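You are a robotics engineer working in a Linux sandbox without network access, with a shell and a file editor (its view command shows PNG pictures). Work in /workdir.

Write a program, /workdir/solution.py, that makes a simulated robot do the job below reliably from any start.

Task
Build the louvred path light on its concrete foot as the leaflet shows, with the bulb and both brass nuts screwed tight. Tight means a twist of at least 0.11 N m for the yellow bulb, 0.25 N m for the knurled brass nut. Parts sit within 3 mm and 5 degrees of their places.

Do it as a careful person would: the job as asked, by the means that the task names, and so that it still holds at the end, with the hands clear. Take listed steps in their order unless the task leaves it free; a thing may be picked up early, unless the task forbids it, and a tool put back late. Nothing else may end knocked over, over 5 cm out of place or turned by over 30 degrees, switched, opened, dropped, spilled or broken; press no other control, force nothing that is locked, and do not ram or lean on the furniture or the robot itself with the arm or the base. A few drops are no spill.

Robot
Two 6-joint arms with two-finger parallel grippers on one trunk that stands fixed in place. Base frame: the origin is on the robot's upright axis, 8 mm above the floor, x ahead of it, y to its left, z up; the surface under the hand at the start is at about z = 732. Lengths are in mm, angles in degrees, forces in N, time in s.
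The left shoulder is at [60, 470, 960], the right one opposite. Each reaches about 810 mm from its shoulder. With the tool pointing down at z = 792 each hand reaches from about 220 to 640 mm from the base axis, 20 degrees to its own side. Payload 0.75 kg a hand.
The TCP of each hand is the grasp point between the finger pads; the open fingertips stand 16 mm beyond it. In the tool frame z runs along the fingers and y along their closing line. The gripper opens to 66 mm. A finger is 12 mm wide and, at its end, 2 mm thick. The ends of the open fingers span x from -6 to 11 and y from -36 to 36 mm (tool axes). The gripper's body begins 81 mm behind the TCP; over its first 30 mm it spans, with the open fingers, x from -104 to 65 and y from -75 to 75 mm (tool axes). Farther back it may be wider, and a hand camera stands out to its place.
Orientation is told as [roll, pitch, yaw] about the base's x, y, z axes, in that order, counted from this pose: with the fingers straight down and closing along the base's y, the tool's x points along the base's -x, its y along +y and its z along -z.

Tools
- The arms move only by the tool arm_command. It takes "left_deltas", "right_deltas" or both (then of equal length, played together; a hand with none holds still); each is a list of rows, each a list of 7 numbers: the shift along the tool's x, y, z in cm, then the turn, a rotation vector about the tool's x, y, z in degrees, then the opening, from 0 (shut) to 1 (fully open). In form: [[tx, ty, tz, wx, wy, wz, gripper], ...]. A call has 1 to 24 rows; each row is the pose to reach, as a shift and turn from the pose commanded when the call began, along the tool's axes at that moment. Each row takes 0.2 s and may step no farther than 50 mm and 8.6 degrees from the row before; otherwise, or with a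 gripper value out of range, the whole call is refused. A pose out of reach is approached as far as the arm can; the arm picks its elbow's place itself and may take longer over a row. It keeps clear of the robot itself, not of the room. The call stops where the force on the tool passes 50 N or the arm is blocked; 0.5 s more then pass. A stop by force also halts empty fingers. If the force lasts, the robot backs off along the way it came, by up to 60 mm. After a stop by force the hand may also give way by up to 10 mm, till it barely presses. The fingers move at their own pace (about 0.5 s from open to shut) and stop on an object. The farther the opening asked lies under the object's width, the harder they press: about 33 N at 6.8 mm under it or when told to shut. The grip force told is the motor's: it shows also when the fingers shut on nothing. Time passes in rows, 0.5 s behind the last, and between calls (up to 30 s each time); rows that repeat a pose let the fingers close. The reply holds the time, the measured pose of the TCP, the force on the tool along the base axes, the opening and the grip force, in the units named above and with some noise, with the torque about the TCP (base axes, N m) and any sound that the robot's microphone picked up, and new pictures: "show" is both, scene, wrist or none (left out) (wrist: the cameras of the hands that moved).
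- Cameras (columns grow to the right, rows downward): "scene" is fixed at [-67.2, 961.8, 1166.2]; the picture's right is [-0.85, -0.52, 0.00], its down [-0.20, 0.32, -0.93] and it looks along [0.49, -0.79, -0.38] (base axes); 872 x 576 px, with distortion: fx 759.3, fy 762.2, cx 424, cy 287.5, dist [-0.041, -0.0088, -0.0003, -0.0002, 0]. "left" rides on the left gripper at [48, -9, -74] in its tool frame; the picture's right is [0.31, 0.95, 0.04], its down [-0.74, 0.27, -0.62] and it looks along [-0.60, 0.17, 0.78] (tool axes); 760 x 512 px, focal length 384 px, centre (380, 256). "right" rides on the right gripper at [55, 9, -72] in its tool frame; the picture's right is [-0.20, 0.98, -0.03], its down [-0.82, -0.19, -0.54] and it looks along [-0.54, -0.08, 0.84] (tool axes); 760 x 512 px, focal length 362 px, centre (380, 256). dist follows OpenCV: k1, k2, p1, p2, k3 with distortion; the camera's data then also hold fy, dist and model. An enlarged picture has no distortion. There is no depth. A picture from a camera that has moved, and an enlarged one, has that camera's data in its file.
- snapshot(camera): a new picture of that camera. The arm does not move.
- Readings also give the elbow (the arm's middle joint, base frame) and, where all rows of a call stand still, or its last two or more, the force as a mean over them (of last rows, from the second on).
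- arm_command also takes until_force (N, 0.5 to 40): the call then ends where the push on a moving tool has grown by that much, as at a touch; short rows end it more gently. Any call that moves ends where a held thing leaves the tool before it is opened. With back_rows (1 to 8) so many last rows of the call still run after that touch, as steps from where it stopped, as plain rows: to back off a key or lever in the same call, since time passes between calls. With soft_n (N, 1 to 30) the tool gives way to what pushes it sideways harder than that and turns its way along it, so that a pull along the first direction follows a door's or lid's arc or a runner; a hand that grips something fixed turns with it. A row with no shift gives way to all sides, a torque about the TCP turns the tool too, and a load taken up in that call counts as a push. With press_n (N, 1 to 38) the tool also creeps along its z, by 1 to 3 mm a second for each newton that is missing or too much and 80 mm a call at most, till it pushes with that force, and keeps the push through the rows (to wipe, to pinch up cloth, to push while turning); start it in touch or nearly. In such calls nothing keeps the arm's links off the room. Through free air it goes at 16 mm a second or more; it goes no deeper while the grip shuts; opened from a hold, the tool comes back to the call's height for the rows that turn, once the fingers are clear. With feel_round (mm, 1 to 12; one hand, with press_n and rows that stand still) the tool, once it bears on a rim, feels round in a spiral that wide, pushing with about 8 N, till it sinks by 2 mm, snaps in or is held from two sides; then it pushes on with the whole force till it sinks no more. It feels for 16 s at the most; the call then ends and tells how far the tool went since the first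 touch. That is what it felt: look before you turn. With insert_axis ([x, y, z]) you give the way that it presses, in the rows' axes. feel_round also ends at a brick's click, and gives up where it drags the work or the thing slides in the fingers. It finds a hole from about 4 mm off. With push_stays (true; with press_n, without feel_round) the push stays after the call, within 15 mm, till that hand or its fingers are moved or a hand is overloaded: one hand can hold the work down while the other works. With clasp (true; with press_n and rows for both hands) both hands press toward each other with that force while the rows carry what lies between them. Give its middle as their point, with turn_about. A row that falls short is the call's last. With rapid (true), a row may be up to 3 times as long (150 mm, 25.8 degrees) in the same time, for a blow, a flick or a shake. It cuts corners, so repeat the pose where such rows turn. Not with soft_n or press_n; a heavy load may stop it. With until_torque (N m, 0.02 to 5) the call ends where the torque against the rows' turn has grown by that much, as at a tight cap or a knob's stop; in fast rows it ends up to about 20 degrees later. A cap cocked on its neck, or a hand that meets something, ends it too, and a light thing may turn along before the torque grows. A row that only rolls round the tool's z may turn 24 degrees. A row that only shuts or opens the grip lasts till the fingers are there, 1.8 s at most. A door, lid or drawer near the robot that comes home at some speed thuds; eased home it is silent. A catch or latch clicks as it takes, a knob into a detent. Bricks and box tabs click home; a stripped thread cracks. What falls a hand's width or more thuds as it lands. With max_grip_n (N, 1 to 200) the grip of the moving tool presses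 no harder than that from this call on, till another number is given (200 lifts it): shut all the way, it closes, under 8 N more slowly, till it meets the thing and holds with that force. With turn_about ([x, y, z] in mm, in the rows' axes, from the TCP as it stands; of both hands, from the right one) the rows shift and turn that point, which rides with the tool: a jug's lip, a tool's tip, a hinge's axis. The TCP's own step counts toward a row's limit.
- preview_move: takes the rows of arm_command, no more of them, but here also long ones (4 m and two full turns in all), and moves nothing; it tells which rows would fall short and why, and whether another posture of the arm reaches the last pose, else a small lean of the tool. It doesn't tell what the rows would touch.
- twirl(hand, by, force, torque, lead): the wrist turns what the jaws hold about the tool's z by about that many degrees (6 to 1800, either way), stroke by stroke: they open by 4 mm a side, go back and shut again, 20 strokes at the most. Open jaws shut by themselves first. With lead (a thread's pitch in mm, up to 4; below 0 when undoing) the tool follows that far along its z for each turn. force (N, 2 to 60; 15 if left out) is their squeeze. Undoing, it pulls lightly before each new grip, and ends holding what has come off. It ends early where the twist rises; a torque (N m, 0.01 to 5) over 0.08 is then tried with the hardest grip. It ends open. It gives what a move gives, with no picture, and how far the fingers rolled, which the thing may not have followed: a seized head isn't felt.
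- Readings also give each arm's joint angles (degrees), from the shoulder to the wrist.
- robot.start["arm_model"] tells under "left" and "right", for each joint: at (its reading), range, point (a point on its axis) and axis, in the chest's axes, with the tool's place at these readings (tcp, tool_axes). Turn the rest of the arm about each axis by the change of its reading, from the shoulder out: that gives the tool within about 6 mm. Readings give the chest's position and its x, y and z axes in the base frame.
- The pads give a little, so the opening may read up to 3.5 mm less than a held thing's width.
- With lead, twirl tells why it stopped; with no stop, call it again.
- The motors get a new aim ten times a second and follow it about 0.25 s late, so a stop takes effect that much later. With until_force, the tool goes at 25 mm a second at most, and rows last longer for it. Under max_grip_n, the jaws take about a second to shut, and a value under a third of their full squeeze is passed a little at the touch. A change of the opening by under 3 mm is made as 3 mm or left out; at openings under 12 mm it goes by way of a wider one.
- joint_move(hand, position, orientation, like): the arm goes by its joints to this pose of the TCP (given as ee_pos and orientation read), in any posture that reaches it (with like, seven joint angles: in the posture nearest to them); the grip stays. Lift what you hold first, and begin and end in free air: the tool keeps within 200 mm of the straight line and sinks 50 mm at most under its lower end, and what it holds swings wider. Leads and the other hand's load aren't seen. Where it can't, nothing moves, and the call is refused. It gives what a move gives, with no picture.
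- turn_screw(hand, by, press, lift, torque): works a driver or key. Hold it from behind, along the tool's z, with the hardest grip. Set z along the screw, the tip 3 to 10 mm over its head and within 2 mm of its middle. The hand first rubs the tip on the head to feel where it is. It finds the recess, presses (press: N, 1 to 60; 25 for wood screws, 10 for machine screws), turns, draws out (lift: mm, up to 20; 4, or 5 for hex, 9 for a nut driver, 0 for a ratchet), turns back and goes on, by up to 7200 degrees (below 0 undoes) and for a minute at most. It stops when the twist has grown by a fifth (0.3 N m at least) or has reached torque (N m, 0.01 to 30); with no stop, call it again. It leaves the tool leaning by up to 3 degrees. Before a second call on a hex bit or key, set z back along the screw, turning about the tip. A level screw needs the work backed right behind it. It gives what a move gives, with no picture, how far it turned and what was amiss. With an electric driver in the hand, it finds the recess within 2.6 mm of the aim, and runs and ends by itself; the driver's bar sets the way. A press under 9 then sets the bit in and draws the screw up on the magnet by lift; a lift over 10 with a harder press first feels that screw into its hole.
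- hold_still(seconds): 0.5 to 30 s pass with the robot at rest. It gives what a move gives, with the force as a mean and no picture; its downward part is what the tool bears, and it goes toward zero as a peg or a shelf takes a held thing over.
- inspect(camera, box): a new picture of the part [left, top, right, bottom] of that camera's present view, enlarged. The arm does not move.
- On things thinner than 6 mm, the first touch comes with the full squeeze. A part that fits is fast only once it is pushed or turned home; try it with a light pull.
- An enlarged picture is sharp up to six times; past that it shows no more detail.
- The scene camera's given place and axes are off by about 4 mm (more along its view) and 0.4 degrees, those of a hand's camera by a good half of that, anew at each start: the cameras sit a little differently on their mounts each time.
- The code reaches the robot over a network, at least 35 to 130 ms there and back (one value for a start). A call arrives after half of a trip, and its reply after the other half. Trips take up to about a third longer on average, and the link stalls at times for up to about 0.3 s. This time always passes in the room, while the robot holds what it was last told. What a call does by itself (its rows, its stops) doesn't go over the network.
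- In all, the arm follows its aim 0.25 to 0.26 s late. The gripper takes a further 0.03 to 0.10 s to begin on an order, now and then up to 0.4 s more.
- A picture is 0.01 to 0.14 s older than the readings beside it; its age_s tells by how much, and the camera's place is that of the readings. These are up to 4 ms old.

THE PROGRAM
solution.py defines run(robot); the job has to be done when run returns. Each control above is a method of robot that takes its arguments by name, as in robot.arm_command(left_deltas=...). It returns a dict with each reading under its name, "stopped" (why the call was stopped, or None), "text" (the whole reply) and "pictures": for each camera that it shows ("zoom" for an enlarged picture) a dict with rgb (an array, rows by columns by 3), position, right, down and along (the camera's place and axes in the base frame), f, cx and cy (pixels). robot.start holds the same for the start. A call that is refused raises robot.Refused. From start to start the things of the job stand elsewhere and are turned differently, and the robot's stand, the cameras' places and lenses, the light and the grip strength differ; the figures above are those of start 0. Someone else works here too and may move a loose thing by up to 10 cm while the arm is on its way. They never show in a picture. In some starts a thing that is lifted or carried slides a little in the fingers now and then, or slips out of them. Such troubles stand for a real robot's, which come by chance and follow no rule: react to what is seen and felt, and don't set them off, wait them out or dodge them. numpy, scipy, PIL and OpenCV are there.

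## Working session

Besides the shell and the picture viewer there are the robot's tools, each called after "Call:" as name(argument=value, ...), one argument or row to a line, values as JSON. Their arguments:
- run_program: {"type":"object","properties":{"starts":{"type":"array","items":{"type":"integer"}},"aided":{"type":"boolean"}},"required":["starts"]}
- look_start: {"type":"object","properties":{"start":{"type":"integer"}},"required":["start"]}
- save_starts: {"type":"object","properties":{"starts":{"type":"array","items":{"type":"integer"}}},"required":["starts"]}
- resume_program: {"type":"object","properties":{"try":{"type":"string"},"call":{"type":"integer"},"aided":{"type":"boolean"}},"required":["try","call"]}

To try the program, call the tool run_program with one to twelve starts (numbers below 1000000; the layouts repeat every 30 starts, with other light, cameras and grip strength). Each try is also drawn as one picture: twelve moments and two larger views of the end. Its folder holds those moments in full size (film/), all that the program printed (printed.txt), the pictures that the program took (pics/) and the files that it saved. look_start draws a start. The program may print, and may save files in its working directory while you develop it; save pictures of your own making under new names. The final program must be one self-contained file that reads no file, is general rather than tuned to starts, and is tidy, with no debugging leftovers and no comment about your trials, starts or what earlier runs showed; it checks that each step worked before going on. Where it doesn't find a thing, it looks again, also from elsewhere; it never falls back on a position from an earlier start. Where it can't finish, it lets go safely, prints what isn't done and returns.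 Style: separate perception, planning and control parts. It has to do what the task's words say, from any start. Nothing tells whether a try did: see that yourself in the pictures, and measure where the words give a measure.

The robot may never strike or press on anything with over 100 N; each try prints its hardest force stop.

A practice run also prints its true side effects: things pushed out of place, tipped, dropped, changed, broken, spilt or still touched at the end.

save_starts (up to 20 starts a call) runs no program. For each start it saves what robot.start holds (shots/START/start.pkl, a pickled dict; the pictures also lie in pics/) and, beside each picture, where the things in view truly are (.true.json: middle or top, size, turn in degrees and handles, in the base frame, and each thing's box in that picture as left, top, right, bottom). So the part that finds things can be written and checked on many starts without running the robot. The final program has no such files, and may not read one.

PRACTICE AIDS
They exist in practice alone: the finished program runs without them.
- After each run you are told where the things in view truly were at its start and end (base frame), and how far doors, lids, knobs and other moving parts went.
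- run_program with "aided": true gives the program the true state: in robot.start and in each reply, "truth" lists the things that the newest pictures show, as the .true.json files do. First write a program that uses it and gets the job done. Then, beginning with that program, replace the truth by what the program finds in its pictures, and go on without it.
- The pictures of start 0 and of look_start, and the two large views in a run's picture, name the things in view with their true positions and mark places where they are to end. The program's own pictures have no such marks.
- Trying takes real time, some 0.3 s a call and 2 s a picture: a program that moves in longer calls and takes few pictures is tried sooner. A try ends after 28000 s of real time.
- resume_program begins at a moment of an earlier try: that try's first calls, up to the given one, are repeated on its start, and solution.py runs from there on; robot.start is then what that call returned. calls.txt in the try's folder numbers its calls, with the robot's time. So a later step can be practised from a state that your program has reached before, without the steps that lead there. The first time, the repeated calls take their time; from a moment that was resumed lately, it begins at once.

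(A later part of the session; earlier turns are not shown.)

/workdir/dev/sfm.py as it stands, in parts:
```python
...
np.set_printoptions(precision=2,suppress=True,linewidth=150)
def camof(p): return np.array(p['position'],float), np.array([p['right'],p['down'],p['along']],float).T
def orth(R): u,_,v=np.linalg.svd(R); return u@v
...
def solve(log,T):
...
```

Call:
run_program(
  starts=[0,2,3,4,7,12,13,15,19,6],
  aided=true,
)

```text
start 0: the program ran to its end; ended at 36 s after 15 calls; force stops 0; side effects: none; picture: runs/007_start0/film.png
truly, at the start (base frame, mm): concrete lamp foot middle [466.0, 209.0, 812.0], turned -68.0 degrees; tinted lamp jar middle [572.0, 343.0, 787.0], turned 89.0 degrees; white spacer tube middle [524.0, -131.0, 747.0], turned -49.0 degrees; white spacer tube middle [566.0, 219.0, 758.0], turned -27.0 degrees; green louvre ring middle [298.0, 431.0, 752.0], turned -2.0 degrees; white spacer tube middle [341.0, 102.0, 758.0], turned -134.0 degrees; white spacer tube middle [360.0, 54.0, 758.0], turned 115.0 degrees; green louvre ring middle [500.0, 567.0, 749.0], turned -6.0 degrees; white spacer tube middle [613.0, 250.0, 747.0], turned 73.0 degrees; white spacer tube middle [555.0, -96.0, 758.0], turned 148.0 degrees; black lamp hood middle [566.0, 0.0, 766.0], turned -92.0 degrees; yellow bulb middle [522.0, 313.0, 761.0], turned -98.0 degrees; knurled brass nut middle [518.0, -101.0, 751.0], turned -166.0 degrees; knurled brass nut middle [433.0, -56.0, 751.0], turned 138.0 degrees; path light board middle [455.0, 213.0, 744.0], turned -82.0 degrees
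truly, at the end (base frame, mm): concrete lamp foot middle [466.0, 209.0, 812.0], turned -68.0 degrees; tinted lamp jar middle [572.0, 343.0, 787.0], turned 89.0 degrees; white spacer tube middle [524.0, -131.0, 747.0], turned -49.0 degrees; white spacer tube middle [566.0, 219.0, 758.0], turned -27.0 degrees; green louvre ring middle [298.0, 431.0, 752.0], turned -2.0 degrees; white spacer tube middle [341.0, 102.0, 758.0], turned -134.0 degrees; white spacer tube middle [360.0, 54.0, 758.0], turned 115.0 degrees; green louvre ring middle [500.0, 567.0, 749.0], turned -6.0 degrees; white spacer tube middle [613.0, 250.0, 747.0], turned 73.0 degrees; white spacer tube middle [555.0, -96.0, 758.0], turned 148.0 degrees; black lamp hood middle [566.0, 0.0, 766.0], turned -92.0 degrees; yellow bulb middle [522.0, 313.0, 761.0], turned -98.0 degrees; knurled brass nut middle [518.0, -101.0, 751.0], turned -166.0 degrees; knurled brass nut middle [433.0, -56.0, 751.0], turned 138.0 degrees; path light board middle [455.0, 213.0, 744.0], turned -82.0 degrees; path light leaflet middle [770.0, 292.0, 865.0], turned -80.0 degrees

start 2: the program ran to its end; ended at 35 s after 15 calls; force stops 0; side effects: none; picture: runs/007_start2/film.png
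truly, at the start (base frame, mm): concrete lamp foot middle [502.0, 60.0, 820.0], turned -102.0 degrees; tinted lamp jar middle [640.0, 126.0, 794.0], turned -70.0 degrees; white spacer tube middle [402.0, -204.0, 765.0], turned -14.0 degrees; white spacer tube middle [351.0, -116.0, 765.0], turned -111.0 degrees; green louvre ring middle [435.0, 358.0, 759.0], turned 67.0 degrees; white spacer tube middle [626.0, 26.0, 765.0], turned 39.0 degrees; white spacer tube middle [427.0, -51.0, 765.0], turned 12.0 degrees; green louvre ring middle [645.0, 325.0, 759.0], turned -160.0 degrees; white spacer tube middle [366.0, -46.0, 765.0], turned 7.0 degrees; white spacer tube middle [522.0, -291.0, 746.0], turned 173.0 degrees; black lamp hood middle [595.0, -155.0, 773.0], turned -151.0 degrees; yellow bulb middle [486.0, 189.0, 768.0], turned 12.0 degrees; knurled brass nut middle [347.0, 59.0, 747.0], turned 18.0 degrees; knurled brass nut middle [429.0, -184.0, 758.0], turned 158.0 degrees; path light board middle [509.0, 75.0, 751.0], turned -96.0 degrees
truly, at the end (base frame, mm): concrete lamp foot middle [502.0, 60.0, 820.0], turned -102.0 degrees; tinted lamp jar middle [640.0, 126.0, 794.0], turned -70.0 degrees; white spacer tube middle [402.0, -204.0, 765.0], turned -14.0 degrees; white spacer tube middle [351.0, -116.0, 765.0], turned -111.0 degrees; green louvre ring middle [435.0, 358.0, 759.0], turned 67.0 degrees; white spacer tube middle [626.0, 26.0, 765.0], turned 39.0 degrees; white spacer tube middle [427.0, -51.0, 765.0], turned 12.0 degrees; green louvre ring middle [645.0, 325.0, 759.0], turned -160.0 degrees; white spacer tube middle [366.0, -46.0, 765.0], turned 7.0 degrees; white spacer tube middle [522.0, -291.0, 746.0], turned 173.0 degrees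; black lamp hood middle [595.0, -155.0, 773.0], turned -151.0 degrees; yellow bulb middle [486.0, 189.0, 768.0], turned 12.0 degrees; knurled brass nut middle [347.0, 59.0, 747.0], turned 18.0 degrees; knurled brass nut middle [429.0, -184.0, 758.0], turned 158.0 degrees; path light board middle [509.0, 75.0, 751.0], turned -96.0 degrees; red work t-shirt middle [813.0, -288.0, 783.0], its own corners (two of the hem, then the upper outer ends) [[815.0, -194.0, 743.0], [831.0, -301.0, 741.0], [694.0, -195.0, 751.0], [880.0, -226.0, 740.0]], the middle of its top edge [770.0, -395.0, 744.0], 12% lying open

start 3: the program ran to its end; ended at 35 s after 15 calls; force stops 0; side effects: none; picture: runs/007_start3/film.png
truly, at the start (base frame, mm): concrete lamp foot middle [473.0, 41.0, 823.0], turned -109.0 degrees; tinted lamp jar middle [388.0, 185.0, 798.0], turned -16.0 degrees; white spacer tube middle [435.0, -324.0, 758.0], turned -7.0 degrees; white spacer tube middle [593.0, 36.0, 769.0], turned 124.0 degrees; green louvre ring middle [404.0, 366.0, 759.0], turned -51.0 degrees; white spacer tube middle [255.0, -257.0, 751.0], turned -97.0 degrees; white spacer tube middle [359.0, 106.0, 769.0], turned -44.0 degrees; green louvre ring middle [666.0, 307.0, 759.0], turned 80.0 degrees; white spacer tube middle [327.0, 163.0, 758.0], turned -154.0 degrees; white spacer tube middle [343.0, -33.0, 769.0], turned -83.0 degrees; black lamp hood middle [492.0, -191.0, 777.0], turned 133.0 degrees; yellow bulb middle [345.0, 13.0, 772.0], turned 77.0 degrees; knurled brass nut middle [284.0, -102.0, 751.0], turned 155.0 degrees; knurled brass nut middle [373.0, -234.0, 762.0], turned -112.0 degrees; path light board middle [469.0, 19.0, 755.0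], turned -100.0 degrees
truly, at the end (base frame, mm): concrete lamp foot middle [473.0, 41.0, 823.0], turned -109.0 degrees; tinted lamp jar middle [388.0, 185.0, 798.0], turned -16.0 degrees; white spacer tube middle [435.0, -324.0, 758.0], turned -7.0 degrees; white spacer tube middle [593.0, 36.0, 769.0], turned 124.0 degrees; green louvre ring middle [404.0, 366.0, 759.0], turned -51.0 degrees; white spacer tube middle [255.0, -257.0, 751.0], turned -97.0 degrees; white spacer tube middle [359.0, 106.0, 769.0], turned -44.0 degrees; green louvre ring middle [666.0, 307.0, 759.0], turned 80.0 degrees; white spacer tube middle [327.0, 163.0, 758.0], turned -154.0 degrees; white spacer tube middle [343.0, -33.0, 769.0], turned -83.0 degrees; black lamp hood middle [492.0, -191.0, 777.0], turned 133.0 degrees; yellow bulb middle [345.0, 13.0, 772.0], turned 77.0 degrees; knurled brass nut middle [284.0, -102.0, 751.0], turned 155.0 degrees; knurled brass nut middle [373.0, -234.0, 762.0], turned -112.0 degrees; path light board middle [469.0, 19.0, 755.0], turned -100.0 degrees; red work t-shirt middle [762.0, -353.0, 788.0], its own corners (two of the hem, then the upper outer ends) [[770.0, -260.0, 747.0], [779.0, -367.0, 745.0], [649.0, -252.0, 756.0], [833.0, -296.0, 745.0]], the middle of its top edge [712.0, -456.0, 748.0], 12% lying open

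start 4: the program ran to its end; ended at 34 s after 15 calls; force stops 0; side effects: none; picture: runs/007_start4/film.png
truly, at the start (base frame, mm): concrete lamp foot middle [415.0, 195.0, 816.0], turned -91.0 degrees; tinted lamp jar middle [246.0, 323.0, 789.0], turned -116.0 degrees; white spacer tube middle [309.0, -115.0, 747.0], turned -136.0 degrees; white spacer tube middle [235.0, 199.0, 747.0], turned -164.0 degrees; green louvre ring middle [242.0, 489.0, 753.0], turned -148.0 degrees; white spacer tube middle [439.0, -159.0, 747.0], turned -52.0 degrees; white spacer tube middle [306.0, 18.0, 759.0], turned 7.0 degrees; green louvre ring middle [492.0, 487.0, 753.0], turned -50.0 degrees; white spacer tube middle [370.0, -133.0, 759.0], turned -71.0 degrees; white spacer tube middle [267.0, 30.0, 740.0], turned -68.0 degrees; black lamp hood middle [510.0, 74.0, 768.0], turned 123.0 degrees; yellow bulb middle [622.0, 391.0, 748.0], turned -122.0 degrees; knurled brass nut middle [508.0, -95.0, 752.0], turned 87.0 degrees; knurled brass nut middle [419.0, -99.0, 752.0], turned -51.0 degrees; path light board middle [402.0, 200.0, 745.0], turned -77.0 degrees; path light leaflet middle [774.0, 320.0, 865.0], turned -72.0 degrees
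truly, at the end (base frame, mm): concrete lamp foot middle [415.0, 195.0, 816.0], turned -91.0 degrees; tinted lamp jar middle [246.0, 323.0, 789.0], turned -116.0 degrees; white spacer tube middle [309.0, -115.0, 747.0], turned -136.0 degrees; white spacer tube middle [235.0, 199.0, 747.0], turned -164.0 degrees; green louvre ring middle [242.0, 489.0, 753.0], turned -148.0 degrees; white spacer tube middle [439.0, -159.0, 747.0], turned -52.0 degrees; white spacer tube middle [306.0, 18.0, 759.0], turned 7.0 degrees; green louvre ring middle [492.0, 487.0, 753.0], turned -50.0 degrees; white spacer tube middle [370.0, -133.0, 759.0], turned -71.0 degrees; white spacer tube middle [267.0, 30.0, 740.0], turned -68.0 degrees; black lamp hood middle [510.0, 74.0, 768.0], turned 123.0 degrees; yellow bulb middle [622.0, 391.0, 748.0], turned -122.0 degrees; knurled brass nut middle [508.0, -95.0, 752.0], turned 87.0 degrees; knurled brass nut middle [419.0, -99.0, 752.0], turned -51.0 degrees; path light board middle [402.0, 200.0, 745.0], turned -77.0 degrees; path light leaflet middle [774.0, 320.0, 865.0], turned -72.0 degrees

start 7: the program ran to its end; ended at 35 s after 15 calls; force stops 0; side effects: none; picture: runs/007_start7/film.png
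truly, at the start (base frame, mm): concrete lamp foot middle [541.0, 142.0, 815.0], turned -85.0 degrees; tinted lamp jar middle [399.0, 71.0, 789.0], turned -133.0 degrees; white spacer tube middle [462.0, -56.0, 758.0], turned -174.0 degrees; white spacer tube middle [390.0, 258.0, 758.0], turned -56.0 degrees; green louvre ring middle [359.0, 410.0, 752.0], turned -47.0 degrees; white spacer tube middle [349.0, 177.0, 739.0], turned -74.0 degrees; white spacer tube middle [633.0, 122.0, 758.0], turned -29.0 degrees; green louvre ring middle [571.0, 437.0, 752.0], turned -133.0 degrees; white spacer tube middle [470.0, -125.0, 758.0], turned 1.0 degrees; white spacer tube middle [414.0, -91.0, 758.0], turned 147.0 degrees; black lamp hood middle [643.0, -101.0, 767.0], turned 52.0 degrees; yellow bulb middle [390.0, 137.0, 758.0], turned 13.0 degrees; knurled brass nut middle [385.0, -43.0, 744.0], turned -50.0 degrees; knurled brass nut middle [530.0, -117.0, 751.0], turned 34.0 degrees; path light board middle [522.0, 149.0, 744.0], turned -81.0 degrees
truly, at the end (base frame, mm): concrete lamp foot middle [541.0, 142.0, 815.0], turned -85.0 degrees; tinted lamp jar middle [399.0, 71.0, 789.0], turned -133.0 degrees; white spacer tube middle [462.0, -56.0, 758.0], turned -174.0 degrees; white spacer tube middle [390.0, 258.0, 758.0], turned -56.0 degrees; green louvre ring middle [359.0, 410.0, 752.0], turned -47.0 degrees; white spacer tube middle [349.0, 177.0, 739.0], turned -74.0 degrees; white spacer tube middle [633.0, 122.0, 758.0], turned -29.0 degrees; green louvre ring middle [571.0, 437.0, 752.0], turned -133.0 degrees; white spacer tube middle [470.0, -125.0, 758.0], turned 1.0 degrees; white spacer tube middle [414.0, -91.0, 758.0], turned 147.0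 degrees; black lamp hood middle [643.0, -101.0, 767.0], turned 52.0 degrees; yellow bulb middle [390.0, 137.0, 758.0], turned 13.0 degrees; knurled brass nut middle [385.0, -43.0, 744.0], turned -50.0 degrees; knurled brass nut middle [530.0, -117.0, 751.0], turned 34.0 degrees; path light board middle [522.0, 149.0, 744.0], turned -81.0 degrees

start 12: the program ran to its end; ended at 34 s after 15 calls; force stops 0; side effects: none; picture: runs/007_start12/film.png
truly, at the start (base frame, mm): concrete lamp foot middle [599.0, 106.0, 817.0], turned 78.0 degrees; tinted lamp jar middle [476.0, 231.0, 793.0], turned 97.0 degrees; white spacer tube middle [272.0, -97.0, 753.0], turned -17.0 degrees; white spacer tube middle [369.0, 297.0, 764.0], turned 13.0 degrees; green louvre ring middle [326.0, 466.0, 759.0], turned -97.0 degrees; white spacer tube middle [418.0, -42.0, 764.0], turned -93.0 degrees; white spacer tube middle [444.0, 124.0, 764.0], turned -81.0 degrees; green louvre ring middle [547.0, 387.0, 759.0], turned 18.0 degrees; white spacer tube middle [500.0, 143.0, 764.0], turned -36.0 degrees; white spacer tube middle [270.0, -18.0, 753.0], turned 144.0 degrees; black lamp hood middle [512.0, -84.0, 773.0], turned 103.0 degrees; yellow bulb middle [300.0, 183.0, 767.0], turned 100.0 degrees; knurled brass nut middle [315.0, 129.0, 758.0], turned -17.0 degrees; knurled brass nut middle [384.0, -74.0, 758.0], turned -41.0 degrees; path light board middle [436.0, 181.0, 751.0], turned -88.0 degrees
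truly, at the end (base frame, mm): concrete lamp foot middle [599.0, 106.0, 817.0], turned 78.0 degrees; tinted lamp jar middle [476.0, 231.0, 793.0], turned 97.0 degrees; white spacer tube middle [272.0, -97.0, 753.0], turned -17.0 degrees; white spacer tube middle [369.0, 297.0, 764.0], turned 13.0 degrees; green louvre ring middle [326.0, 466.0, 759.0], turned -97.0 degrees; white spacer tube middle [418.0, -42.0, 764.0], turned -93.0 degrees; white spacer tube middle [444.0, 124.0, 764.0], turned -81.0 degrees; green louvre ring middle [547.0, 387.0, 759.0], turned 18.0 degrees; white spacer tube middle [500.0, 143.0, 764.0], turned -36.0 degrees; white spacer tube middle [270.0, -18.0, 753.0], turned 144.0 degrees; black lamp hood middle [512.0, -84.0, 773.0], turned 103.0 degrees; yellow bulb middle [300.0, 183.0, 767.0], turned 100.0 degrees; knurled brass nut middle [315.0, 129.0, 758.0], turned -17.0 degrees; knurled brass nut middle [384.0, -74.0, 758.0], turned -41.0 degrees; path light board middle [436.0, 181.0, 751.0], turned -88.0 degrees; path light leaflet middle [817.0, 189.0, 872.0], turned -102.0 degrees

start 13: the program ran to its end; ended at 35 s after 15 calls; force stops 0; side effects: none; picture: runs/007_start13/film.png
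truly, at the start (base frame, mm): concrete lamp foot middle [472.0, 186.0, 820.0], turned -70.0 degrees; tinted lamp jar middle [684.0, 176.0, 766.0], turned 90.0 degrees; white spacer tube middle [482.0, -119.0, 764.0], turned 0.0 degrees; white spacer tube middle [341.0, -28.0, 764.0], turned -98.0 degrees; green louvre ring middle [364.0, 421.0, 758.0], turned 77.0 degrees; white spacer tube middle [293.0, 200.0, 764.0], turned -74.0 degrees; white spacer tube middle [597.0, 269.0, 745.0], turned 92.0 degrees; green louvre ring middle [571.0, 471.0, 758.0], turned 78.0 degrees; white spacer tube middle [548.0, 330.0, 764.0], turned -145.0 degrees; white spacer tube middle [305.0, 1.0, 764.0], turned -81.0 degrees; black lamp hood middle [522.0, -4.0, 772.0], turned -76.0 degrees; yellow bulb middle [354.0, 73.0, 767.0], turned 179.0 degrees; knurled brass nut middle [316.0, -161.0, 748.0], turned 176.0 degrees; knurled brass nut middle [386.0, -70.0, 757.0], turned -11.0 degrees; path light board middle [435.0, 203.0, 750.0], turned -88.0 degrees
truly, at the end (base frame, mm): concrete lamp foot middle [472.0, 186.0, 820.0], turned -70.0 degrees; tinted lamp jar middle [684.0, 176.0, 766.0], turned 90.0 degrees; white spacer tube middle [482.0, -119.0, 764.0], turned 0.0 degrees; white spacer tube middle [341.0, -28.0, 764.0], turned -98.0 degrees; green louvre ring middle [364.0, 421.0, 758.0], turned 77.0 degrees; white spacer tube middle [293.0, 200.0, 764.0], turned -74.0 degrees; white spacer tube middle [597.0, 269.0, 745.0], turned 92.0 degrees; green louvre ring middle [571.0, 471.0, 758.0], turned 78.0 degrees; white spacer tube middle [548.0, 330.0, 764.0], turned -145.0 degrees; white spacer tube middle [305.0, 1.0, 764.0], turned -81.0 degrees; black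 lamp hood middle [522.0, -4.0, 772.0], turned -76.0 degrees; yellow bulb middle [354.0, 73.0, 767.0], turned 179.0 degrees; knurled brass nut middle [316.0, -161.0, 748.0], turned 176.0 degrees; knurled brass nut middle [386.0, -70.0, 757.0], turned -11.0 degrees; path light board middle [435.0, 203.0, 750.0], turned -88.0 degrees; path light leaflet middle [848.0, 258.0, 870.0], turned -72.0 degrees

start 15: the program ran to its end; ended at 36 s after 15 calls; force stops 0; side effects: none; picture: runs/007_start15/film.png
truly, at the start (base frame, mm): concrete lamp foot middle [438.0, -48.0, 823.0], turned -85.0 degrees; tinted lamp jar middle [547.0, 118.0, 797.0], turned -138.0 degrees; white spacer tube middle [285.0, -303.0, 768.0], turned -104.0 degrees; white spacer tube middle [427.0, -338.0, 768.0], turned 128.0 degrees; green louvre ring middle [373.0, 246.0, 763.0], turned 125.0 degrees; white spacer tube middle [288.0, -102.0, 768.0], turned -49.0 degrees; white spacer tube middle [335.0, -228.0, 768.0], turned -37.0 degrees; green louvre ring middle [586.0, 274.0, 761.0], turned 131.0 degrees; white spacer tube middle [543.0, -100.0, 768.0], turned 143.0 degrees; white spacer tube middle [234.0, -306.0, 768.0], turned 106.0 degrees; black lamp hood middle [458.0, -247.0, 777.0], turned -37.0 degrees; yellow bulb middle [463.0, 60.0, 771.0], turned 141.0 degrees; knurled brass nut middle [290.0, -193.0, 762.0], turned -92.0 degrees; knurled brass nut middle [325.0, -293.0, 762.0], turned 147.0 degrees; black lamp holder middle [610.0, 526.0, 771.0], turned -133.0 degrees; black lamp holder middle [656.0, 575.0, 771.0], turned -133.0 degrees
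truly, at the end (base frame, mm): concrete lamp foot middle [438.0, -48.0, 823.0], turned -85.0 degrees; tinted lamp jar middle [547.0, 118.0, 797.0], turned -138.0 degrees; white spacer tube middle [285.0, -303.0, 768.0], turned -104.0 degrees; white spacer tube middle [427.0, -338.0, 768.0], turned 128.0 degrees; green louvre ring middle [373.0, 246.0, 763.0], turned 125.0 degrees; white spacer tube middle [288.0, -102.0, 768.0], turned -49.0 degrees; white spacer tube middle [335.0, -228.0, 768.0], turned -37.0 degrees; green louvre ring middle [586.0, 274.0, 761.0], turned 131.0 degrees; white spacer tube middle [543.0, -100.0, 768.0], turned 143.0 degrees; white spacer tube middle [234.0, -306.0, 768.0], turned 106.0 degrees; black lamp hood middle [458.0, -247.0, 777.0], turned -37.0 degrees; yellow bulb middle [463.0, 60.0, 771.0], turned 141.0 degrees; knurled brass nut middle [290.0, -193.0, 762.0], turned -92.0 degrees; knurled brass nut middle [325.0, -293.0, 762.0], turned 147.0 degrees; red work t-shirt middle [721.0, -390.0, 787.0], its own corners (two of the hem, then the upper outer ends) [[729.0, -297.0, 746.0], [738.0, -404.0, 744.0], [607.0, -290.0, 755.0], [791.0, -333.0, 744.0]], the middle of its top edge [672.0, -494.0, 747.0], 12% lying open; path light board middle [436.0, -31.0, 755.0], turned -102.0 degrees

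start 19: the program ran to its end; ended at 35 s after 15 calls; force stops 0; side effects: none; picture: runs/007_start19/film.png
truly, at the start (base frame, mm): concrete lamp foot middle [640.0, 231.0, 831.0], turned 21.0 degrees; tinted lamp jar middle [395.0, 92.0, 804.0], turned 86.0 degrees; white spacer tube middle [437.0, -106.0, 775.0], turned -133.0 degrees; white spacer tube middle [477.0, 17.0, 775.0], turned 136.0 degrees; green louvre ring middle [328.0, 513.0, 769.0], turned -126.0 degrees; white spacer tube middle [409.0, 43.0, 775.0], turned -125.0 degrees; white spacer tube middle [315.0, 341.0, 775.0], turned 114.0 degrees; green louvre ring middle [565.0, 555.0, 765.0], turned -8.0 degrees; white spacer tube middle [416.0, 10.0, 775.0], turned -145.0 degrees; white spacer tube middle [536.0, 129.0, 775.0], turned 45.0 degrees; black lamp hood middle [631.0, 50.0, 783.0], turned 91.0 degrees; yellow bulb middle [519.0, 320.0, 778.0], turned 119.0 degrees; knurled brass nut middle [494.0, -145.0, 756.0], turned -127.0 degrees; knurled brass nut middle [531.0, -60.0, 768.0], turned -170.0 degrees; path light board middle [495.0, 219.0, 761.0], turned -75.0 degrees
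truly, at the end (base frame, mm): concrete lamp foot middle [640.0, 231.0, 831.0], turned 21.0 degrees; tinted lamp jar middle [395.0, 92.0, 804.0], turned 86.0 degrees; white spacer tube middle [437.0, -106.0, 775.0], turned -133.0 degrees; white spacer tube middle [477.0, 17.0, 775.0], turned 136.0 degrees; green louvre ring middle [328.0, 513.0, 769.0], turned -126.0 degrees; white spacer tube middle [409.0, 43.0, 775.0], turned -125.0 degrees; white spacer tube middle [315.0, 341.0, 775.0], turned 114.0 degrees; green louvre ring middle [565.0, 555.0, 765.0], turned -8.0 degrees; white spacer tube middle [416.0, 10.0, 775.0], turned -145.0 degrees; white spacer tube middle [536.0, 129.0, 775.0], turned 45.0 degrees; black lamp hood middle [631.0, 50.0, 783.0], turned 91.0 degrees; yellow bulb middle [519.0, 320.0, 778.0], turned 119.0 degrees; knurled brass nut middle [494.0, -145.0, 756.0], turned -127.0 degrees; knurled brass nut middle [531.0, -60.0, 768.0], turned -170.0 degrees; path light board middle [495.0, 219.0, 761.0], turned -75.0 degrees

start 6: the program ran to its end; ended at 34 s after 15 calls; force stops 0; side effects: none; picture: runs/007_start6/film.png
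truly, at the start (base frame, mm): concrete lamp foot middle [438.0, 216.0, 832.0], turned -61.0 degrees; tinted lamp jar middle [526.0, 283.0, 805.0], turned -4.0 degrees; white spacer tube middle [323.0, -63.0, 775.0], turned -73.0 degrees; white spacer tube middle [298.0, 121.0, 775.0], turned 92.0 degrees; green louvre ring middle [291.0, 450.0, 769.0], turned -126.0 degrees; white spacer tube middle [546.0, 192.0, 775.0], turned 136.0 degrees; white spacer tube middle [272.0, -6.0, 756.0], turned -84.0 degrees; green louvre ring middle [518.0, 498.0, 767.0], turned -90.0 degrees; white spacer tube middle [262.0, 227.0, 775.0], turned 12.0 degrees; white spacer tube middle [378.0, -34.0, 775.0], turned -157.0 degrees; black lamp hood middle [518.0, 63.0, 784.0], turned 103.0 degrees; yellow bulb middle [280.0, 272.0, 789.0], turned 23.0 degrees; knurled brass nut middle [320.0, -164.0, 757.0], turned 39.0 degrees; knurled brass nut middle [426.0, -100.0, 768.0], turned 22.0 degrees; path light board middle [406.0, 210.0, 761.0], turned -79.0 degrees
truly, at the end (base frame, mm): concrete lamp foot middle [438.0, 216.0, 832.0], turned -61.0 degrees; tinted lamp jar middle [526.0, 283.0, 805.0], turned -4.0 degrees; white spacer tube middle [323.0, -63.0, 775.0], turned -73.0 degrees; white spacer tube middle [298.0, 121.0, 775.0], turned 92.0 degrees; green louvre ring middle [291.0, 450.0, 769.0], turned -126.0 degrees; white spacer tube middle [546.0, 192.0, 775.0], turned 136.0 degrees; white spacer tube middle [272.0, -6.0, 756.0], turned -84.0 degrees; green louvre ring middle [518.0, 498.0, 767.0], turned -90.0 degrees; white spacer tube middle [262.0, 227.0, 775.0], turned 12.0 degrees; white spacer tube middle [378.0, -34.0, 775.0], turned -157.0 degrees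; black lamp hood middle [518.0, 63.0, 784.0], turned 103.0 degrees; yellow bulb middle [280.0, 272.0, 789.0], turned 23.0 degrees; knurled brass nut middle [320.0, -164.0, 757.0], turned 39.0 degrees; knurled brass nut middle [426.0, -100.0, 768.0], turned 22.0 degrees; path light board middle [406.0, 210.0, 761.0], turned -79.0 degrees; path light leaflet middle [791.0, 370.0, 881.0], turned -89.0 degrees
```

```bash
cd /workdir; ls runs; df -h . | tail -1; du -sh runs
```

```text
002_start0
003_start0
004_start0
004_start1
004_start9
005_start0
006_start0
007_start0
007_start12
007_start13
007_start15
007_start19
007_start2
007_start3
007_start4
007_start6
007_start7
/dev/vda        252G  2.5G   79G   3% /
945M	runs
```

```bash
mkdir -p /workdir/src; cd /workdir/src; cat > a_geometry.py <<'EOF'
"""Builds the louvred path light with two soft-jointed arms.

Parts of this file: geometry and kinematics, perception, planning, control, the job.
Lengths are in mm and angles in degrees; a pose is a 4 x 4 matrix in the base frame.
"""
import itertools
from dataclasses import dataclass, field, replace

import cv2
import numpy as np
from scipy import ndimage
from scipy.optimize import least_squares
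from scipy.spatial.transform import Rotation

# =====================================================================================
# Geometry and kinematics
# =====================================================================================

HANDS = ("left", "right")
UP = np.array([0.0, 0.0, 1.0])


def unit(v):
    return v / np.maximum(np.linalg.norm(v, axis=-1, keepdims=True), 1e-12)


def norm(v):
    return np.linalg.norm(v, axis=-1)


def wrap(angle, period=360.0):
    return (angle + period / 2) % period - period / 2


def heading(v):
    return np.degrees(np.arctan2(v[..., 1], v[..., 0]))


def angle_between(a, b):
    return np.degrees(np.arccos(np.clip((unit(a) * unit(b)).sum(-1), -1, 1)))


def turn(axis, angle):
    """Pose(s) turned about the axis "x", "y" or "z"."""
    a = np.radians(np.asarray(angle, float))
    i, j = {"x": (1, 2), "y": (2, 0), "z": (0, 1)}[axis]
    pose = np.tile(np.eye(4), a.shape + (1, 1))
    pose[..., i, i] = pose[..., j, j] = np.cos(a)
    pose[..., j, i] = np.sin(a)
    pose[..., i, j] = -np.sin(a)
    return pose


def shift(offset):
    offset = np.asarray(offset, float)
    pose = np.tile(np.eye(4), offset.shape[:-1] + (1, 1))
    pose[..., :3, 3] = offset
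    return pose


def make_pose(rotation, position):
    pose = shift(position)
    pose[..., :3, :3] = rotation
    return pose


def twist(step):
    """Pose from a shift and a rotation vector."""
    return make_pose(Rotation.from_rotvec(step[3:], degrees=True).as_matrix(), step[:3])


def rotation_vector(pose):
    return Rotation.from_matrix(pose[..., :3, :3]).as_rotvec(degrees=True)


def inverse(pose):
    return np.linalg.inv(pose)


def apply(pose, points):
    return np.asarray(points, float) @ pose[:3, :3].T + pose[:3, 3]


def raised(pose, height):
    return shift(UP * height) @ pose


def blend(a, b, t):
    """The pose at fraction t of the straight way from a to b."""
    partial = Rotation.from_rotvec(t * rotation_vector(inverse(a) @ b), degrees=True).as_matrix()
    return make_pose(a[:3, :3] @ partial, (1 - t) * a[:3, 3] + t * b[:3, 3])


def pose_along(axis, position, x_hint=(1.0, 0.0, 0.0)):
    """A pose whose z is the axis and whose x is near the hint."""
    z = unit(np.asarray(axis, float))
    y = np.cross(z, x_hint)
    y = unit(y if norm(y) > 0.1 else np.cross(z, np.roll(x_hint, 1)))
    return make_pose(np.column_stack([np.cross(y, z), y, z]), position)


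def nearest_rotation(matrix):
    u, _, vt = np.linalg.svd(matrix)
    return u @ vt


def circle(count):
    a = (np.arange(count) + 0.5) * 2 * np.pi / count
    return np.column_stack([np.cos(a), np.sin(a), np.zeros(count)])


SHOULDER = {"left": np.array([60.0, 470.0, 960.0]), "right": np.array([60.0, -470.0, 960.0])}
JOINT_SIGN = {"left": np.array([-1.0, 1, 1, -1, 1, -1]), "right": np.ones(6)}
UPPER_ARM = np.array([59.55, 0.0, 300.0])
FOREARM = 300.0
WRIST_TO_TCP = 199.9
FINGERS_DOWN = turn("y", 180)


def link_poses(hand, joints):
    """Poses of the shoulder, elbow, wrist and tool for joint angles of shape (..., 6)."""
    a = np.moveaxis(np.asarray(joints, float) * JOINT_SIGN[hand], -1, 0)
    shoulder = shift(SHOULDER[hand]) @ turn("z", a[0]) @ turn("y", a[1])
    elbow = shoulder @ shift(UPPER_ARM) @ turn("y", a[2] - 90)
    wrist = elbow @ shift([FOREARM, 0, 0]) @ turn("x", a[3]) @ turn("y", a[4])
    tool = wrist @ turn("x", a[5]) @ shift([WRIST_TO_TCP, 0, 0]) @ turn("y", 90)
    return shoulder, elbow, wrist, tool


def forward(hand, joints):
    return link_poses(hand, joints)[3]


def solve_joints(hand, tool):
    """Elbow-up joint angles for tool pose(s); NaN where the wrist is out of reach."""
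    w = tool[..., :3, 3] - WRIST_TO_TCP * tool[..., :3, 2] - SHOULDER[hand]
    upper, span = norm(UPPER_ARM), norm(w)
    crank = np.degrees(np.arctan2(UPPER_ARM[0], UPPER_ARM[2]))

    def corner(a, b, opposite):
        return np.degrees(np.arccos(np.clip((a * a + b * b - opposite ** 2) / (2 * a * b), -1, 1)))

    waist = heading(w)
    lift = np.degrees(np.arctan2(norm(w[..., :2]), w[..., 2])) - corner(upper, span, FOREARM) - crank
    bend = 180 - corner(upper, FOREARM, span) + crank
    m = turn("y", 90 - lift - bend) @ turn("z", -waist) @ tool @ turn("y", -90)
    wrist = np.degrees([np.arctan2(m[..., 1, 0], -m[..., 2, 0]), np.arccos(np.clip(m[..., 0, 0], -1, 1)),
                        np.arctan2(m[..., 0, 1], m[..., 0, 2])])
    joints = np.stack([waist, lift, bend, *wrist], -1) * JOINT_SIGN[hand]
    return np.where((span < upper + FOREARM)[..., None], joints, np.nan)


def gravity_torques(hand, joints):
    """Rough torque (N m) that the arm's own weight puts on each joint."""
    shoulder, elbow, wrist, tool = link_poses(hand, joints)
    masses = [(0.8, apply(shoulder, 0.68 * UPPER_ARM)), (0.75, apply(elbow, [186, 0, 0])),
              (0.9, apply(tool, [-12, 0, -115]))]
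    hinges = [(shoulder, 1, 0), (elbow, 1, 1), (elbow, 0, 2), (wrist, 1, 2), (tool, 2, 2)]
    torques = [0.0]
    for link, axis, first in hinges:
        moment = sum(mass * (centre - link[:3, 3]) for mass, centre in masses[first:])
        torques.append(9.81e-3 * (moment[0] * link[1, axis] - moment[1] * link[0, axis]))
    return np.array(torques) * JOINT_SIGN[hand]


def read_joints(reply, hand):
    """Joint readings, made finer with the readings of the tool and the elbow."""
    coarse = np.array(reply[hand + "_joint angles"], float)[[0, 1, 3, 4, 5, 6]]
    sway = np.array(reply["chest position"], float) - [0, 0, 960]
    rotation = Rotation.from_euler("xyz", reply[hand + "_orientation"], degrees=True).as_matrix()
    trials = coarse + np.vstack([np.zeros(6), 0.01 * np.eye(6)])
    _, elbow, _, tool = link_poses(hand, trials)
    errors = np.hstack([trials - coarse,
                        0.7 * (tool[:, :3, 3] + sway - reply[hand + "_ee_pos"]),
                        0.1 * (elbow[:, :3, 3] + sway - reply[hand + "_elbow"]),
                        rotation_vector((tool @ FINGERS_DOWN)[:, :3, :3] @ rotation.T)])
    return coarse - np.linalg.lstsq((errors[1:] - errors[0]).T / 0.01, errors[0], rcond=None)[0]


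class ArmModel:
    """Relates an arm's readings to where its tool and camera truly are.

    The errors are: six joint offsets, the give of four joints under gravity (per N m),
    the camera's shift and turn on its bracket, and the relative error of its focal length.
    """

    SPREAD = np.array([2.0] * 3 + [4.0] * 3 + [0.04, 0.06, 0.4, 0.4] + [1.5] * 3 + [0.2] * 3 + [0.003])

    def __init__(self, hand, bracket):
        self.hand = hand
        self.bracket = bracket
        self.errors = np.zeros(len(self.SPREAD))

    def joint_error(self, joints, errors=None):
        e = self.errors if errors is None else errors
        return e[:6] + np.r_[0, e[6:10], 0] * gravity_torques(self.hand, joints)

    def true_joints(self, readings):
        return readings + self.joint_error(readings)

    def readings_for(self, joints):
        return joints - self.joint_error(joints - self.errors[:6])

    def mount(self, errors=None):
        """The camera's pose in the tool frame."""
        return self.bracket @ twist((self.errors if errors is None else errors)[10:16])

    def camera(self, readings, errors=None):
        return forward(self.hand, readings + self.joint_error(readings, errors)) @ self.mount(errors)
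EOF
cat > b_calibration.py <<'EOF'
# =====================================================================================
# Perception: pictures and self-calibration
# =====================================================================================


def told_camera(picture):
    axes = np.column_stack([picture["right"], picture["down"], picture["along"]]).astype(float)
    return make_pose(nearest_rotation(axes), picture["position"])


class View:
    """One picture of a hand's camera, with the arm's readings at that moment."""

    def __init__(self, picture, model, readings, opening):
        self.rgb = np.ascontiguousarray(picture["rgb"], np.uint8)
        self.told_focal = float(picture["f"])
        self.centre = np.array([picture["cx"], picture["cy"]], float) - 0.5
        self.model, self.readings, self.opening = model, readings, opening
        self.refresh()
        self.clear = self._beside_fingers()

    def refresh(self):
        self.pose = self.model.camera(self.readings)
        self.tool = self.pose @ inverse(self.model.mount())
        self.eye = self.pose[:3, 3]
        self.focal = self.told_focal * (1 + self.model.errors[16])

    def project(self, points):
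        local = (points - self.eye) @ self.pose[:3, :3]
        return self.centre + self.focal * local[..., :2] / np.maximum(local[..., 2:], 1e-3)

    def rays(self, pixels):
        flat = (pixels - self.centre) / self.focal
        return unit(flat @ self.pose[:3, :2].T + self.pose[:3, 2])

    def shows(self, pixels):
        """Which pixels lie in the picture and not on the fingers."""
        rows, cols = self.clear.shape
        u, v = np.moveaxis(np.rint(np.clip(pixels, -9, 9999)).astype(int), -1, 0)
        inside = (u >= 2) & (u < cols - 2) & (v >= 2) & (v < rows - 2)
        return inside & self.clear[np.clip(v, 0, rows - 1), np.clip(u, 0, cols - 1)]

    def _beside_fingers(self):
        mask = np.ones(self.rgb.shape[:2], np.uint8)
        for side, piece in itertools.product((-1, 1), FINGER_PIECES):
            corners = apply(self.tool, (piece + [0, self.opening / 2, 0]) * [1, side, 1])
            outline = cv2.convexHull(np.clip(self.project(corners), -3e4, 3e4).astype(np.int32))
            cv2.fillConvexPoly(mask, outline, 0)
        return mask > 0


def find_features(view):
    sift = cv2.SIFT_create(2500, contrastThreshold=0.012, edgeThreshold=10, enable_precise_upscale=True)
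    mask = cv2.erode(view.clear.astype(np.uint8), np.ones((25, 25), np.uint8))
    points, marks = sift.detectAndCompute(cv2.cvtColor(view.rgb, cv2.COLOR_RGB2GRAY), mask)
    if marks is None or len(marks) < 2:
        return np.zeros((2, 2)), np.zeros((2, 128), np.float32)
    return np.array([p.pt for p in points]), np.sqrt(marks / np.maximum(marks.sum(1, keepdims=True), 1))


def match_features(view_a, features_a, view_b, features_b, slack):
    """Pairs of like features whose rays meet within the slack (radians)."""
    base = view_b.eye - view_a.eye
    planes = unit(np.cross(view_a.rays(features_a[0]), base)).astype(np.float32)
    likeness = features_a[1] @ features_b[1].T
    likeness[np.abs(planes @ view_b.rays(features_b[0]).T.astype(np.float32)) > slack] = 0
    index = np.arange(len(likeness))
    best, back = likeness.argmax(1), likeness.argmax(0)
    first = likeness[index, best]
    likeness[index, best] = 0
    good = (back[best] == index) & (first > 0.9) & (1 - first < 0.6 * (1 - likeness.max(1)))
    return np.column_stack([index, best])[good]


def link_tracks(views, features, slack):
    """Rows of (view, point, u, v) for features that several views share."""
    groups = {}
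    for i, j in itertools.combinations(range(len(views)), 2):
        for a, b in match_features(views[i], features[i], views[j], features[j], slack):
            keys = [(i, *np.round(features[i][0][a], 2)), (j, *np.round(features[j][0][b], 2))]
            one, other = (groups.setdefault(key, {key[0]: key}) for key in keys)
            if one is not other and not one.keys() & other.keys():
                one.update(other)
                groups.update((key, one) for key in other.values())
    tracks = {id(group): group for group in groups.values() if len(group) >= 2}
    return np.array([(key[0], n, key[1], key[2]) for n, track in enumerate(tracks.values())
                     for key in track.values()])


def triangulate(views, tracks, slack, least_views):
    """Keeps the tracks whose rays meet well; returns them with their points."""
    cam, point = tracks[:, 0].astype(int), tracks[:, 1].astype(int)
    eyes = np.array([view.eye for view in views])[cam]
    rays = np.zeros_like(eyes)
    for i, view in enumerate(views):
        rays[cam == i] = view.rays(tracks[cam == i, 2:])
    across = np.eye(3) - rays[:, :, None] * rays[:, None]
    count = np.bincount(point)
    lhs, rhs = np.tile(1e-9 * np.eye(3), (len(count), 1, 1)), np.zeros((len(count), 3, 1))
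    np.add.at(lhs, point, across)
    np.add.at(rhs, point, across @ eyes[:, :, None])
    points = np.linalg.solve(lhs, rhs)[..., 0]
    astray = np.bincount(point, np.radians(angle_between(points[point] - eyes, rays)) > slack)
    keep = (astray == 0) & (count >= least_views) & (np.linalg.eigvalsh(lhs)[:, 0] > 0.012)
    keep &= (points[:, 2] > -100) & (points[:, 2] < 1030)
    tracks = tracks[keep[point]]
    tracks[:, 1] = (np.cumsum(keep) - 1)[tracks[:, 1].astype(int)]
    return tracks, points[keep]


def adjust_bundle(models, views, tracks, points, scales):
    """Fits both arms' errors and the points to the tracks; returns each track row's miss in pixels."""
    size = len(ArmModel.SPREAD)
    cam, point = tracks[:, 0].astype(int), tracks[:, 1].astype(int)
    prior = np.tile(ArmModel.SPREAD, 2) ** -2.0
    for scale in scales:
        miss = np.zeros((len(tracks), 2))
        by_error, by_point = np.zeros((len(tracks), 2, 2 * size)), np.zeros((len(tracks), 2, 3))
        for i, view in enumerate(views):
            rows, model = cam == i, view.model
            seen = points[point[rows]]
            pixels = view.project(seen)
            miss[rows] = pixels - tracks[rows, 2:]
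            slope = np.stack([view.project(seen + 0.01 * d) - pixels for d in np.eye(3)], -1) / 0.01
            moves = np.stack([apply(view.pose @ inverse(model.camera(view.readings, model.errors + 1e-3 * d)),
                                    seen) - seen for d in np.eye(size)], -1) / 1e-3
            block = slope @ moves
            block[..., -1] = pixels - view.centre
            first = size * HANDS.index(model.hand)
            by_point[rows], by_error[rows, :, first:first + size] = slope, block
        weight = (1.5 / (1 + (norm(miss) / scale) ** 2))[:, None, None]
        a, b, r = by_error * weight, by_point * weight, miss[:, :, None] * weight
        own = np.tile(1e-5 * np.eye(3), (len(points), 1, 1))
        mixed, pull = np.zeros((len(points), 3, 2 * size)), np.zeros((len(points), 3, 1))
        for total, right in ((own, b), (mixed, a), (pull, r)):
            np.add.at(total, point, b.transpose(0, 2, 1) @ right)
        mixed_solved, pull_solved = np.linalg.solve(own, mixed), np.linalg.solve(own, pull)
        errors = np.concatenate([models[hand].errors for hand in HANDS])
        a, flat = a.reshape(-1, 2 * size), mixed.reshape(-1, 2 * size)
        lhs = a.T @ a + np.diag(prior) - flat.T @ mixed_solved.reshape(flat.shape)
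        step = -np.linalg.solve(lhs, a.T @ r.ravel() + prior * errors - flat.T @ pull_solved.ravel())
        points -= np.clip(pull_solved[..., 0] + mixed_solved @ step, -100, 100)
        for hand, new in zip(HANDS, np.split(errors + step, 2)):
            models[hand].errors = new
        for view in views:
            view.refresh()
    return norm(miss)


def calibrate(models, views):
    """Finds the arms' errors from the survey's pictures; returns the well-seen points of the room."""
    features = [find_features(view) for view in views]
    for slack, scales in ((0.2, np.geomspace(60, 3, 14)), (0.03, np.geomspace(8, 1.5, 6)),
                          (0.006, np.geomspace(2, 1.2, 5))):
        tracks, points = triangulate(views, link_tracks(views, features, slack), slack, 2)
        miss = adjust_bundle(models, views, tracks, points, scales)
    sightings = np.bincount(tracks[:, 1].astype(int), miss < 1.0)
    return points[sightings >= 3]
EOF
cat > ../dev/build.sh <<'EOF'
#!/bin/bash
# joins the parts into one file
cd /workdir; out=${1:-dev/sol.py}; python3 - "$out" <<'PY'
import glob,sys
open(sys.argv[1],'w').write('\n\n\n'.join(open(f).read().strip('\n') for f in sorted(glob.glob('src/*.py')))+'\n')
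PY
EOF
chmod +x ../dev/build.sh; cd ../dev; ./build.sh
cat > data.py <<'EOF'
import pickle, json, glob, time, os, sys
import sol
from sol import *
np.set_printoptions(precision=2,suppress=True,linewidth=170)
def load(run):
    st,log=pickle.load(open(f'/workdir/runs/{run}/log.pkl','rb'))
    models={}
    for h in HANDS:
        B=np.mean([inverse(forward(h,read_joints(e['r'],h)))@told_camera(e['pic']) for e in log if e['h']==h],0); B[:3,:3]=nearest_rotation(B[:3,:3])
        models[h]=ArmModel(h,B)
    views=[View(e['pic'],models[e['h']],read_joints(e['r'],e['h']),e['r'][e['h']+'_width']) for e in log]
    T={}
    for r in [st]+[e['r'] for e in log]:
        for t in r.get('truth',[]):
            if 'centre' in t: T[(t['name'],tuple(t['centre']))]=t
    return models,views,list(T.values()),st
EOF
cat > t.py <<'EOF'
from data import *
sol.FINGER_PIECES=[]
for s in (0,2,3,4,6,7,12,13,15,19):
    models,views,T,st=load(f'007_start{s}')
    for h in HANDS:
        V=[v for v in views if v.model.hand==h]
        mx=np.percentile([v.rgb.max(2) for v in V],80,axis=0)
        for v in V: v.clear=mx>85
    t=time.time(); P=calibrate(models,views); 
    zb=[t for t in T if 'board' in t['name']][0]; near=P[(np.abs(P[:,2]-zb['centre'][2])<4)&(P[:,0]<600)]
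    c=np.linalg.lstsq(np.c_[np.ones(len(near)),(near[:,:2]-zb['centre'][:2])/100],near[:,2]-zb['centre'][2],rcond=None)[0]
    print(s,round(time.time()-t),len(P),len(near),c)
    for h in HANDS: print('  ',models[h].errors*np.r_[np.ones(16),100])
    pickle.dump(({h:models[h].errors for h in HANDS},P),open(f'../runs/007_start{s}/cal.pkl','wb'))
EOF
python3 t.py
```

```text
0 6 379 123 [ 0.6   0.02 -0.34]
   [-0.16 -0.09 -0.14 -0.09 -2.39  0.12  0.   -0.02 -0.12  0.01  0.44 -0.03 -0.55 -0.01 -0.13 -0.11 -0.03]
   [ 1.09 -0.01 -0.74 -2.57 -3.07  6.4  -0.    0.12  0.16 -0.15  1.18 -2.3   0.26  0.24 -0.09 -0.06  0.16]
2 7 320 149 [ 0.65 -0.32  0.06]
   [-0.69 -0.24  0.21  1.11  2.06  1.71  0.01 -0.01 -0.01 -0.18  0.18  2.61 -0.87 -0.02 -0.03 -0.02  0.03]
   [ 1.29 -0.18  0.55 -2.57 -0.43 -6.81  0.   -0.05 -0.02  0.06 -1.99 -3.67  1.95 -0.11 -0.1  -0.04  0.  ]
3 12 417 110 [-1.19 -0.14  0.06]
   [-0.88  0.06  0.36  1.26  1.31 -1.76 -0.01 -0.05 -0.02  0.02  1.98 -0.65  0.47 -0.08  0.01 -0.02  0.11]
   [ 2.16  0.23 -0.05 -4.83 -0.94  2.34  0.   -0.01  0.43  0.32 -3.76 -1.98 -1.25  0.25 -0.16 -0.02 -0.01]
4 10 681 167 [-0.2 -0.4 -0.2]
   [ 1.89  0.18 -0.66 -3.3  -0.19 -2.32  0.01  0.06  0.31  0.21 -1.49 -1.32  1.17 -0.05  0.2   0.23 -0.01]
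   [-0.55 -0.11  0.54 -0.39  2.69  0.24  0.02 -0.05 -0.09 -0.01 -0.71 -0.81 -0.79  0.18 -0.12 -0.07  0.17]
6 7 329 41 [ 2.54 -0.45 -0.11]
   [ 0.59 -0.29 -0.47  0.24 -1.07  1.84  0.01 -0.03 -0.15 -0.21  1.33  0.6  -4.61  0.06  0.01 -0.03 -0.15]
   [-0.09 -0.26 -0.11 -1.97  1.84  2.89  0.   -0.07 -0.11  0.05  0.34  0.11  1.51 -0.25 -0.46 -0.28 -0.24]
7 5 275 99 [ 1.42 -0.01  0.02]
   [ 0.74  0.31 -0.96 -0.03 -0.77 -0.41 -0.01  0.06 -0.09 -0.06  0.51 -1.61 -2.28  0.25  0.14  0.08 -0.07]
   [-0.55 -0.08 -0.14 -0.7   1.89 -2.89 -0.    0.04 -0.07 -0.07  0.7  -0.18  1.39  0.05  0.09  0.05 -0.11]
12 9 504 116 [1.   0.14 0.01]
   [-1.08 -0.31 -0.26  2.54  1.3  -1.83  0.    0.02 -0.   -0.05 -0.09  0.56 -2.76  0.2  -0.21 -0.13 -0.  ]
   [ 0.95 -0.32  0.24 -2.09 -0.43  0.29  0.01 -0.04  0.07  0.05 -1.15 -1.42  0.28  0.08 -0.09 -0.05 -0.16]
13 6 296 128 [1.15 0.59 0.11]
   [-0.46 -0.55  0.29  1.57 -0.57 -2.53  0.    0.    0.04 -0.03  1.25  1.98 -9.16 -0.09  0.18  0.1  -0.22]
   [-0.19 -0.04 -0.48  0.07  1.13 -1.41 -0.   -0.01  0.09  0.01  2.27 -0.1  -0.98 -0.11 -0.03 -0.07  0.05]
15 10 404 173 [-0.05  0.28 -0.03]
   [-2.83 -0.41  0.28  7.86 -1.09  0.9   0.01 -0.07 -0.24 -0.23 -0.67  1.73 -2.81 -0.3   0.1   0.12 -0.19]
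   [ 0.02 -0.02 -0.39 -0.86 -0.74  2.67 -0.    0.08  0.03 -0.1   2.16  1.82  3.54  0.2   0.15  0.06 -0.33]
19 11 428 125 [-1.21  0.14  0.19]
   [-0.88 -0.4   0.17  3.74 -0.85 -0.55  0.04  0.02  0.26 -0.01  0.57  1.35 -0.81  0.14 -0.05 -0.05  0.13]
   [-2.02 -0.12  0.82  4.75  0.88 -2.03  0.01 -0.09 -0.33 -0.35  1.48 -3.09  1.74 -0.35 -0.12 -0.09 -0.03]
```

```bash
cd /workdir/dev; cat >> data.py <<'EOF'
def loadcal(run):
    models,views,T,st=load(run)
    E,P=pickle.load(open(f'/workdir/runs/{run}/cal.pkl','rb'))
    for h in HANDS: models[h].errors=E[h]
    for v in views: v.refresh()
    return models,views,T,P
def save(name,im): cv2.imwrite('/workdir/dev/'+name,np.clip(im,0,255).astype(np.uint8)[...,::-1] if im.ndim==3 else np.clip(im,0,255).astype(np.uint8))
def grid(ims,cols,sc=1):
    ims=[cv2.resize(i,None,fx=sc,fy=sc,interpolation=cv2.INTER_AREA) for i in ims]
    while len(ims)%cols: ims.append(ims[0]*0)
    return np.vstack([np.hstack(ims[i:i+cols]) for i in range(0,len(ims),cols)])
EOF
cat > t.py <<'EOF'
from data import *
sol.FINGER_PIECES=[]
out=[]
for s in (13,7):
    models,views,T,P=loadcal(f'007_start{s}')
    for h in HANDS:
        V=[v for v in views if v.model.hand==h]
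        mx=np.percentile([v.rgb.max(2) for v in V],80,axis=0)
        for v in V: v.clear=cv2.erode((mx>85).astype(np.uint8),np.ones((5,5)))>0
    z=[t for t in T if 'board' in t['name']][0]['centre'][2]
    gx,gy=np.meshgrid(np.arange(740,200,-1.),np.arange(680,-400,-1.),indexing='ij'); G=np.stack([gx,gy,gx*0+z],-1)
    S=[]
    for v in views:
        px=v.project(G).astype(np.float32); im=cv2.remap(v.rgb,px[...,0],px[...,1],cv2.INTER_LINEAR).astype(np.float32); im[~v.shows(px)|(norm(G-v.eye)>600)]=np.nan; S.append(im)
    S=np.array(S); n=np.isfinite(S[...,0]).sum(0); S.sort(0)
    out.append(np.nan_to_num(np.take_along_axis(S,(n//2)[None,...,None].repeat(3,-1),0)[0]))
    if s==13: save('m2.png',grid([v.rgb for v in views[::2]][:12],4,0.45))
save('m.png',np.vstack(out))
EOF
python3 t.py
```

```text
(no output)
```

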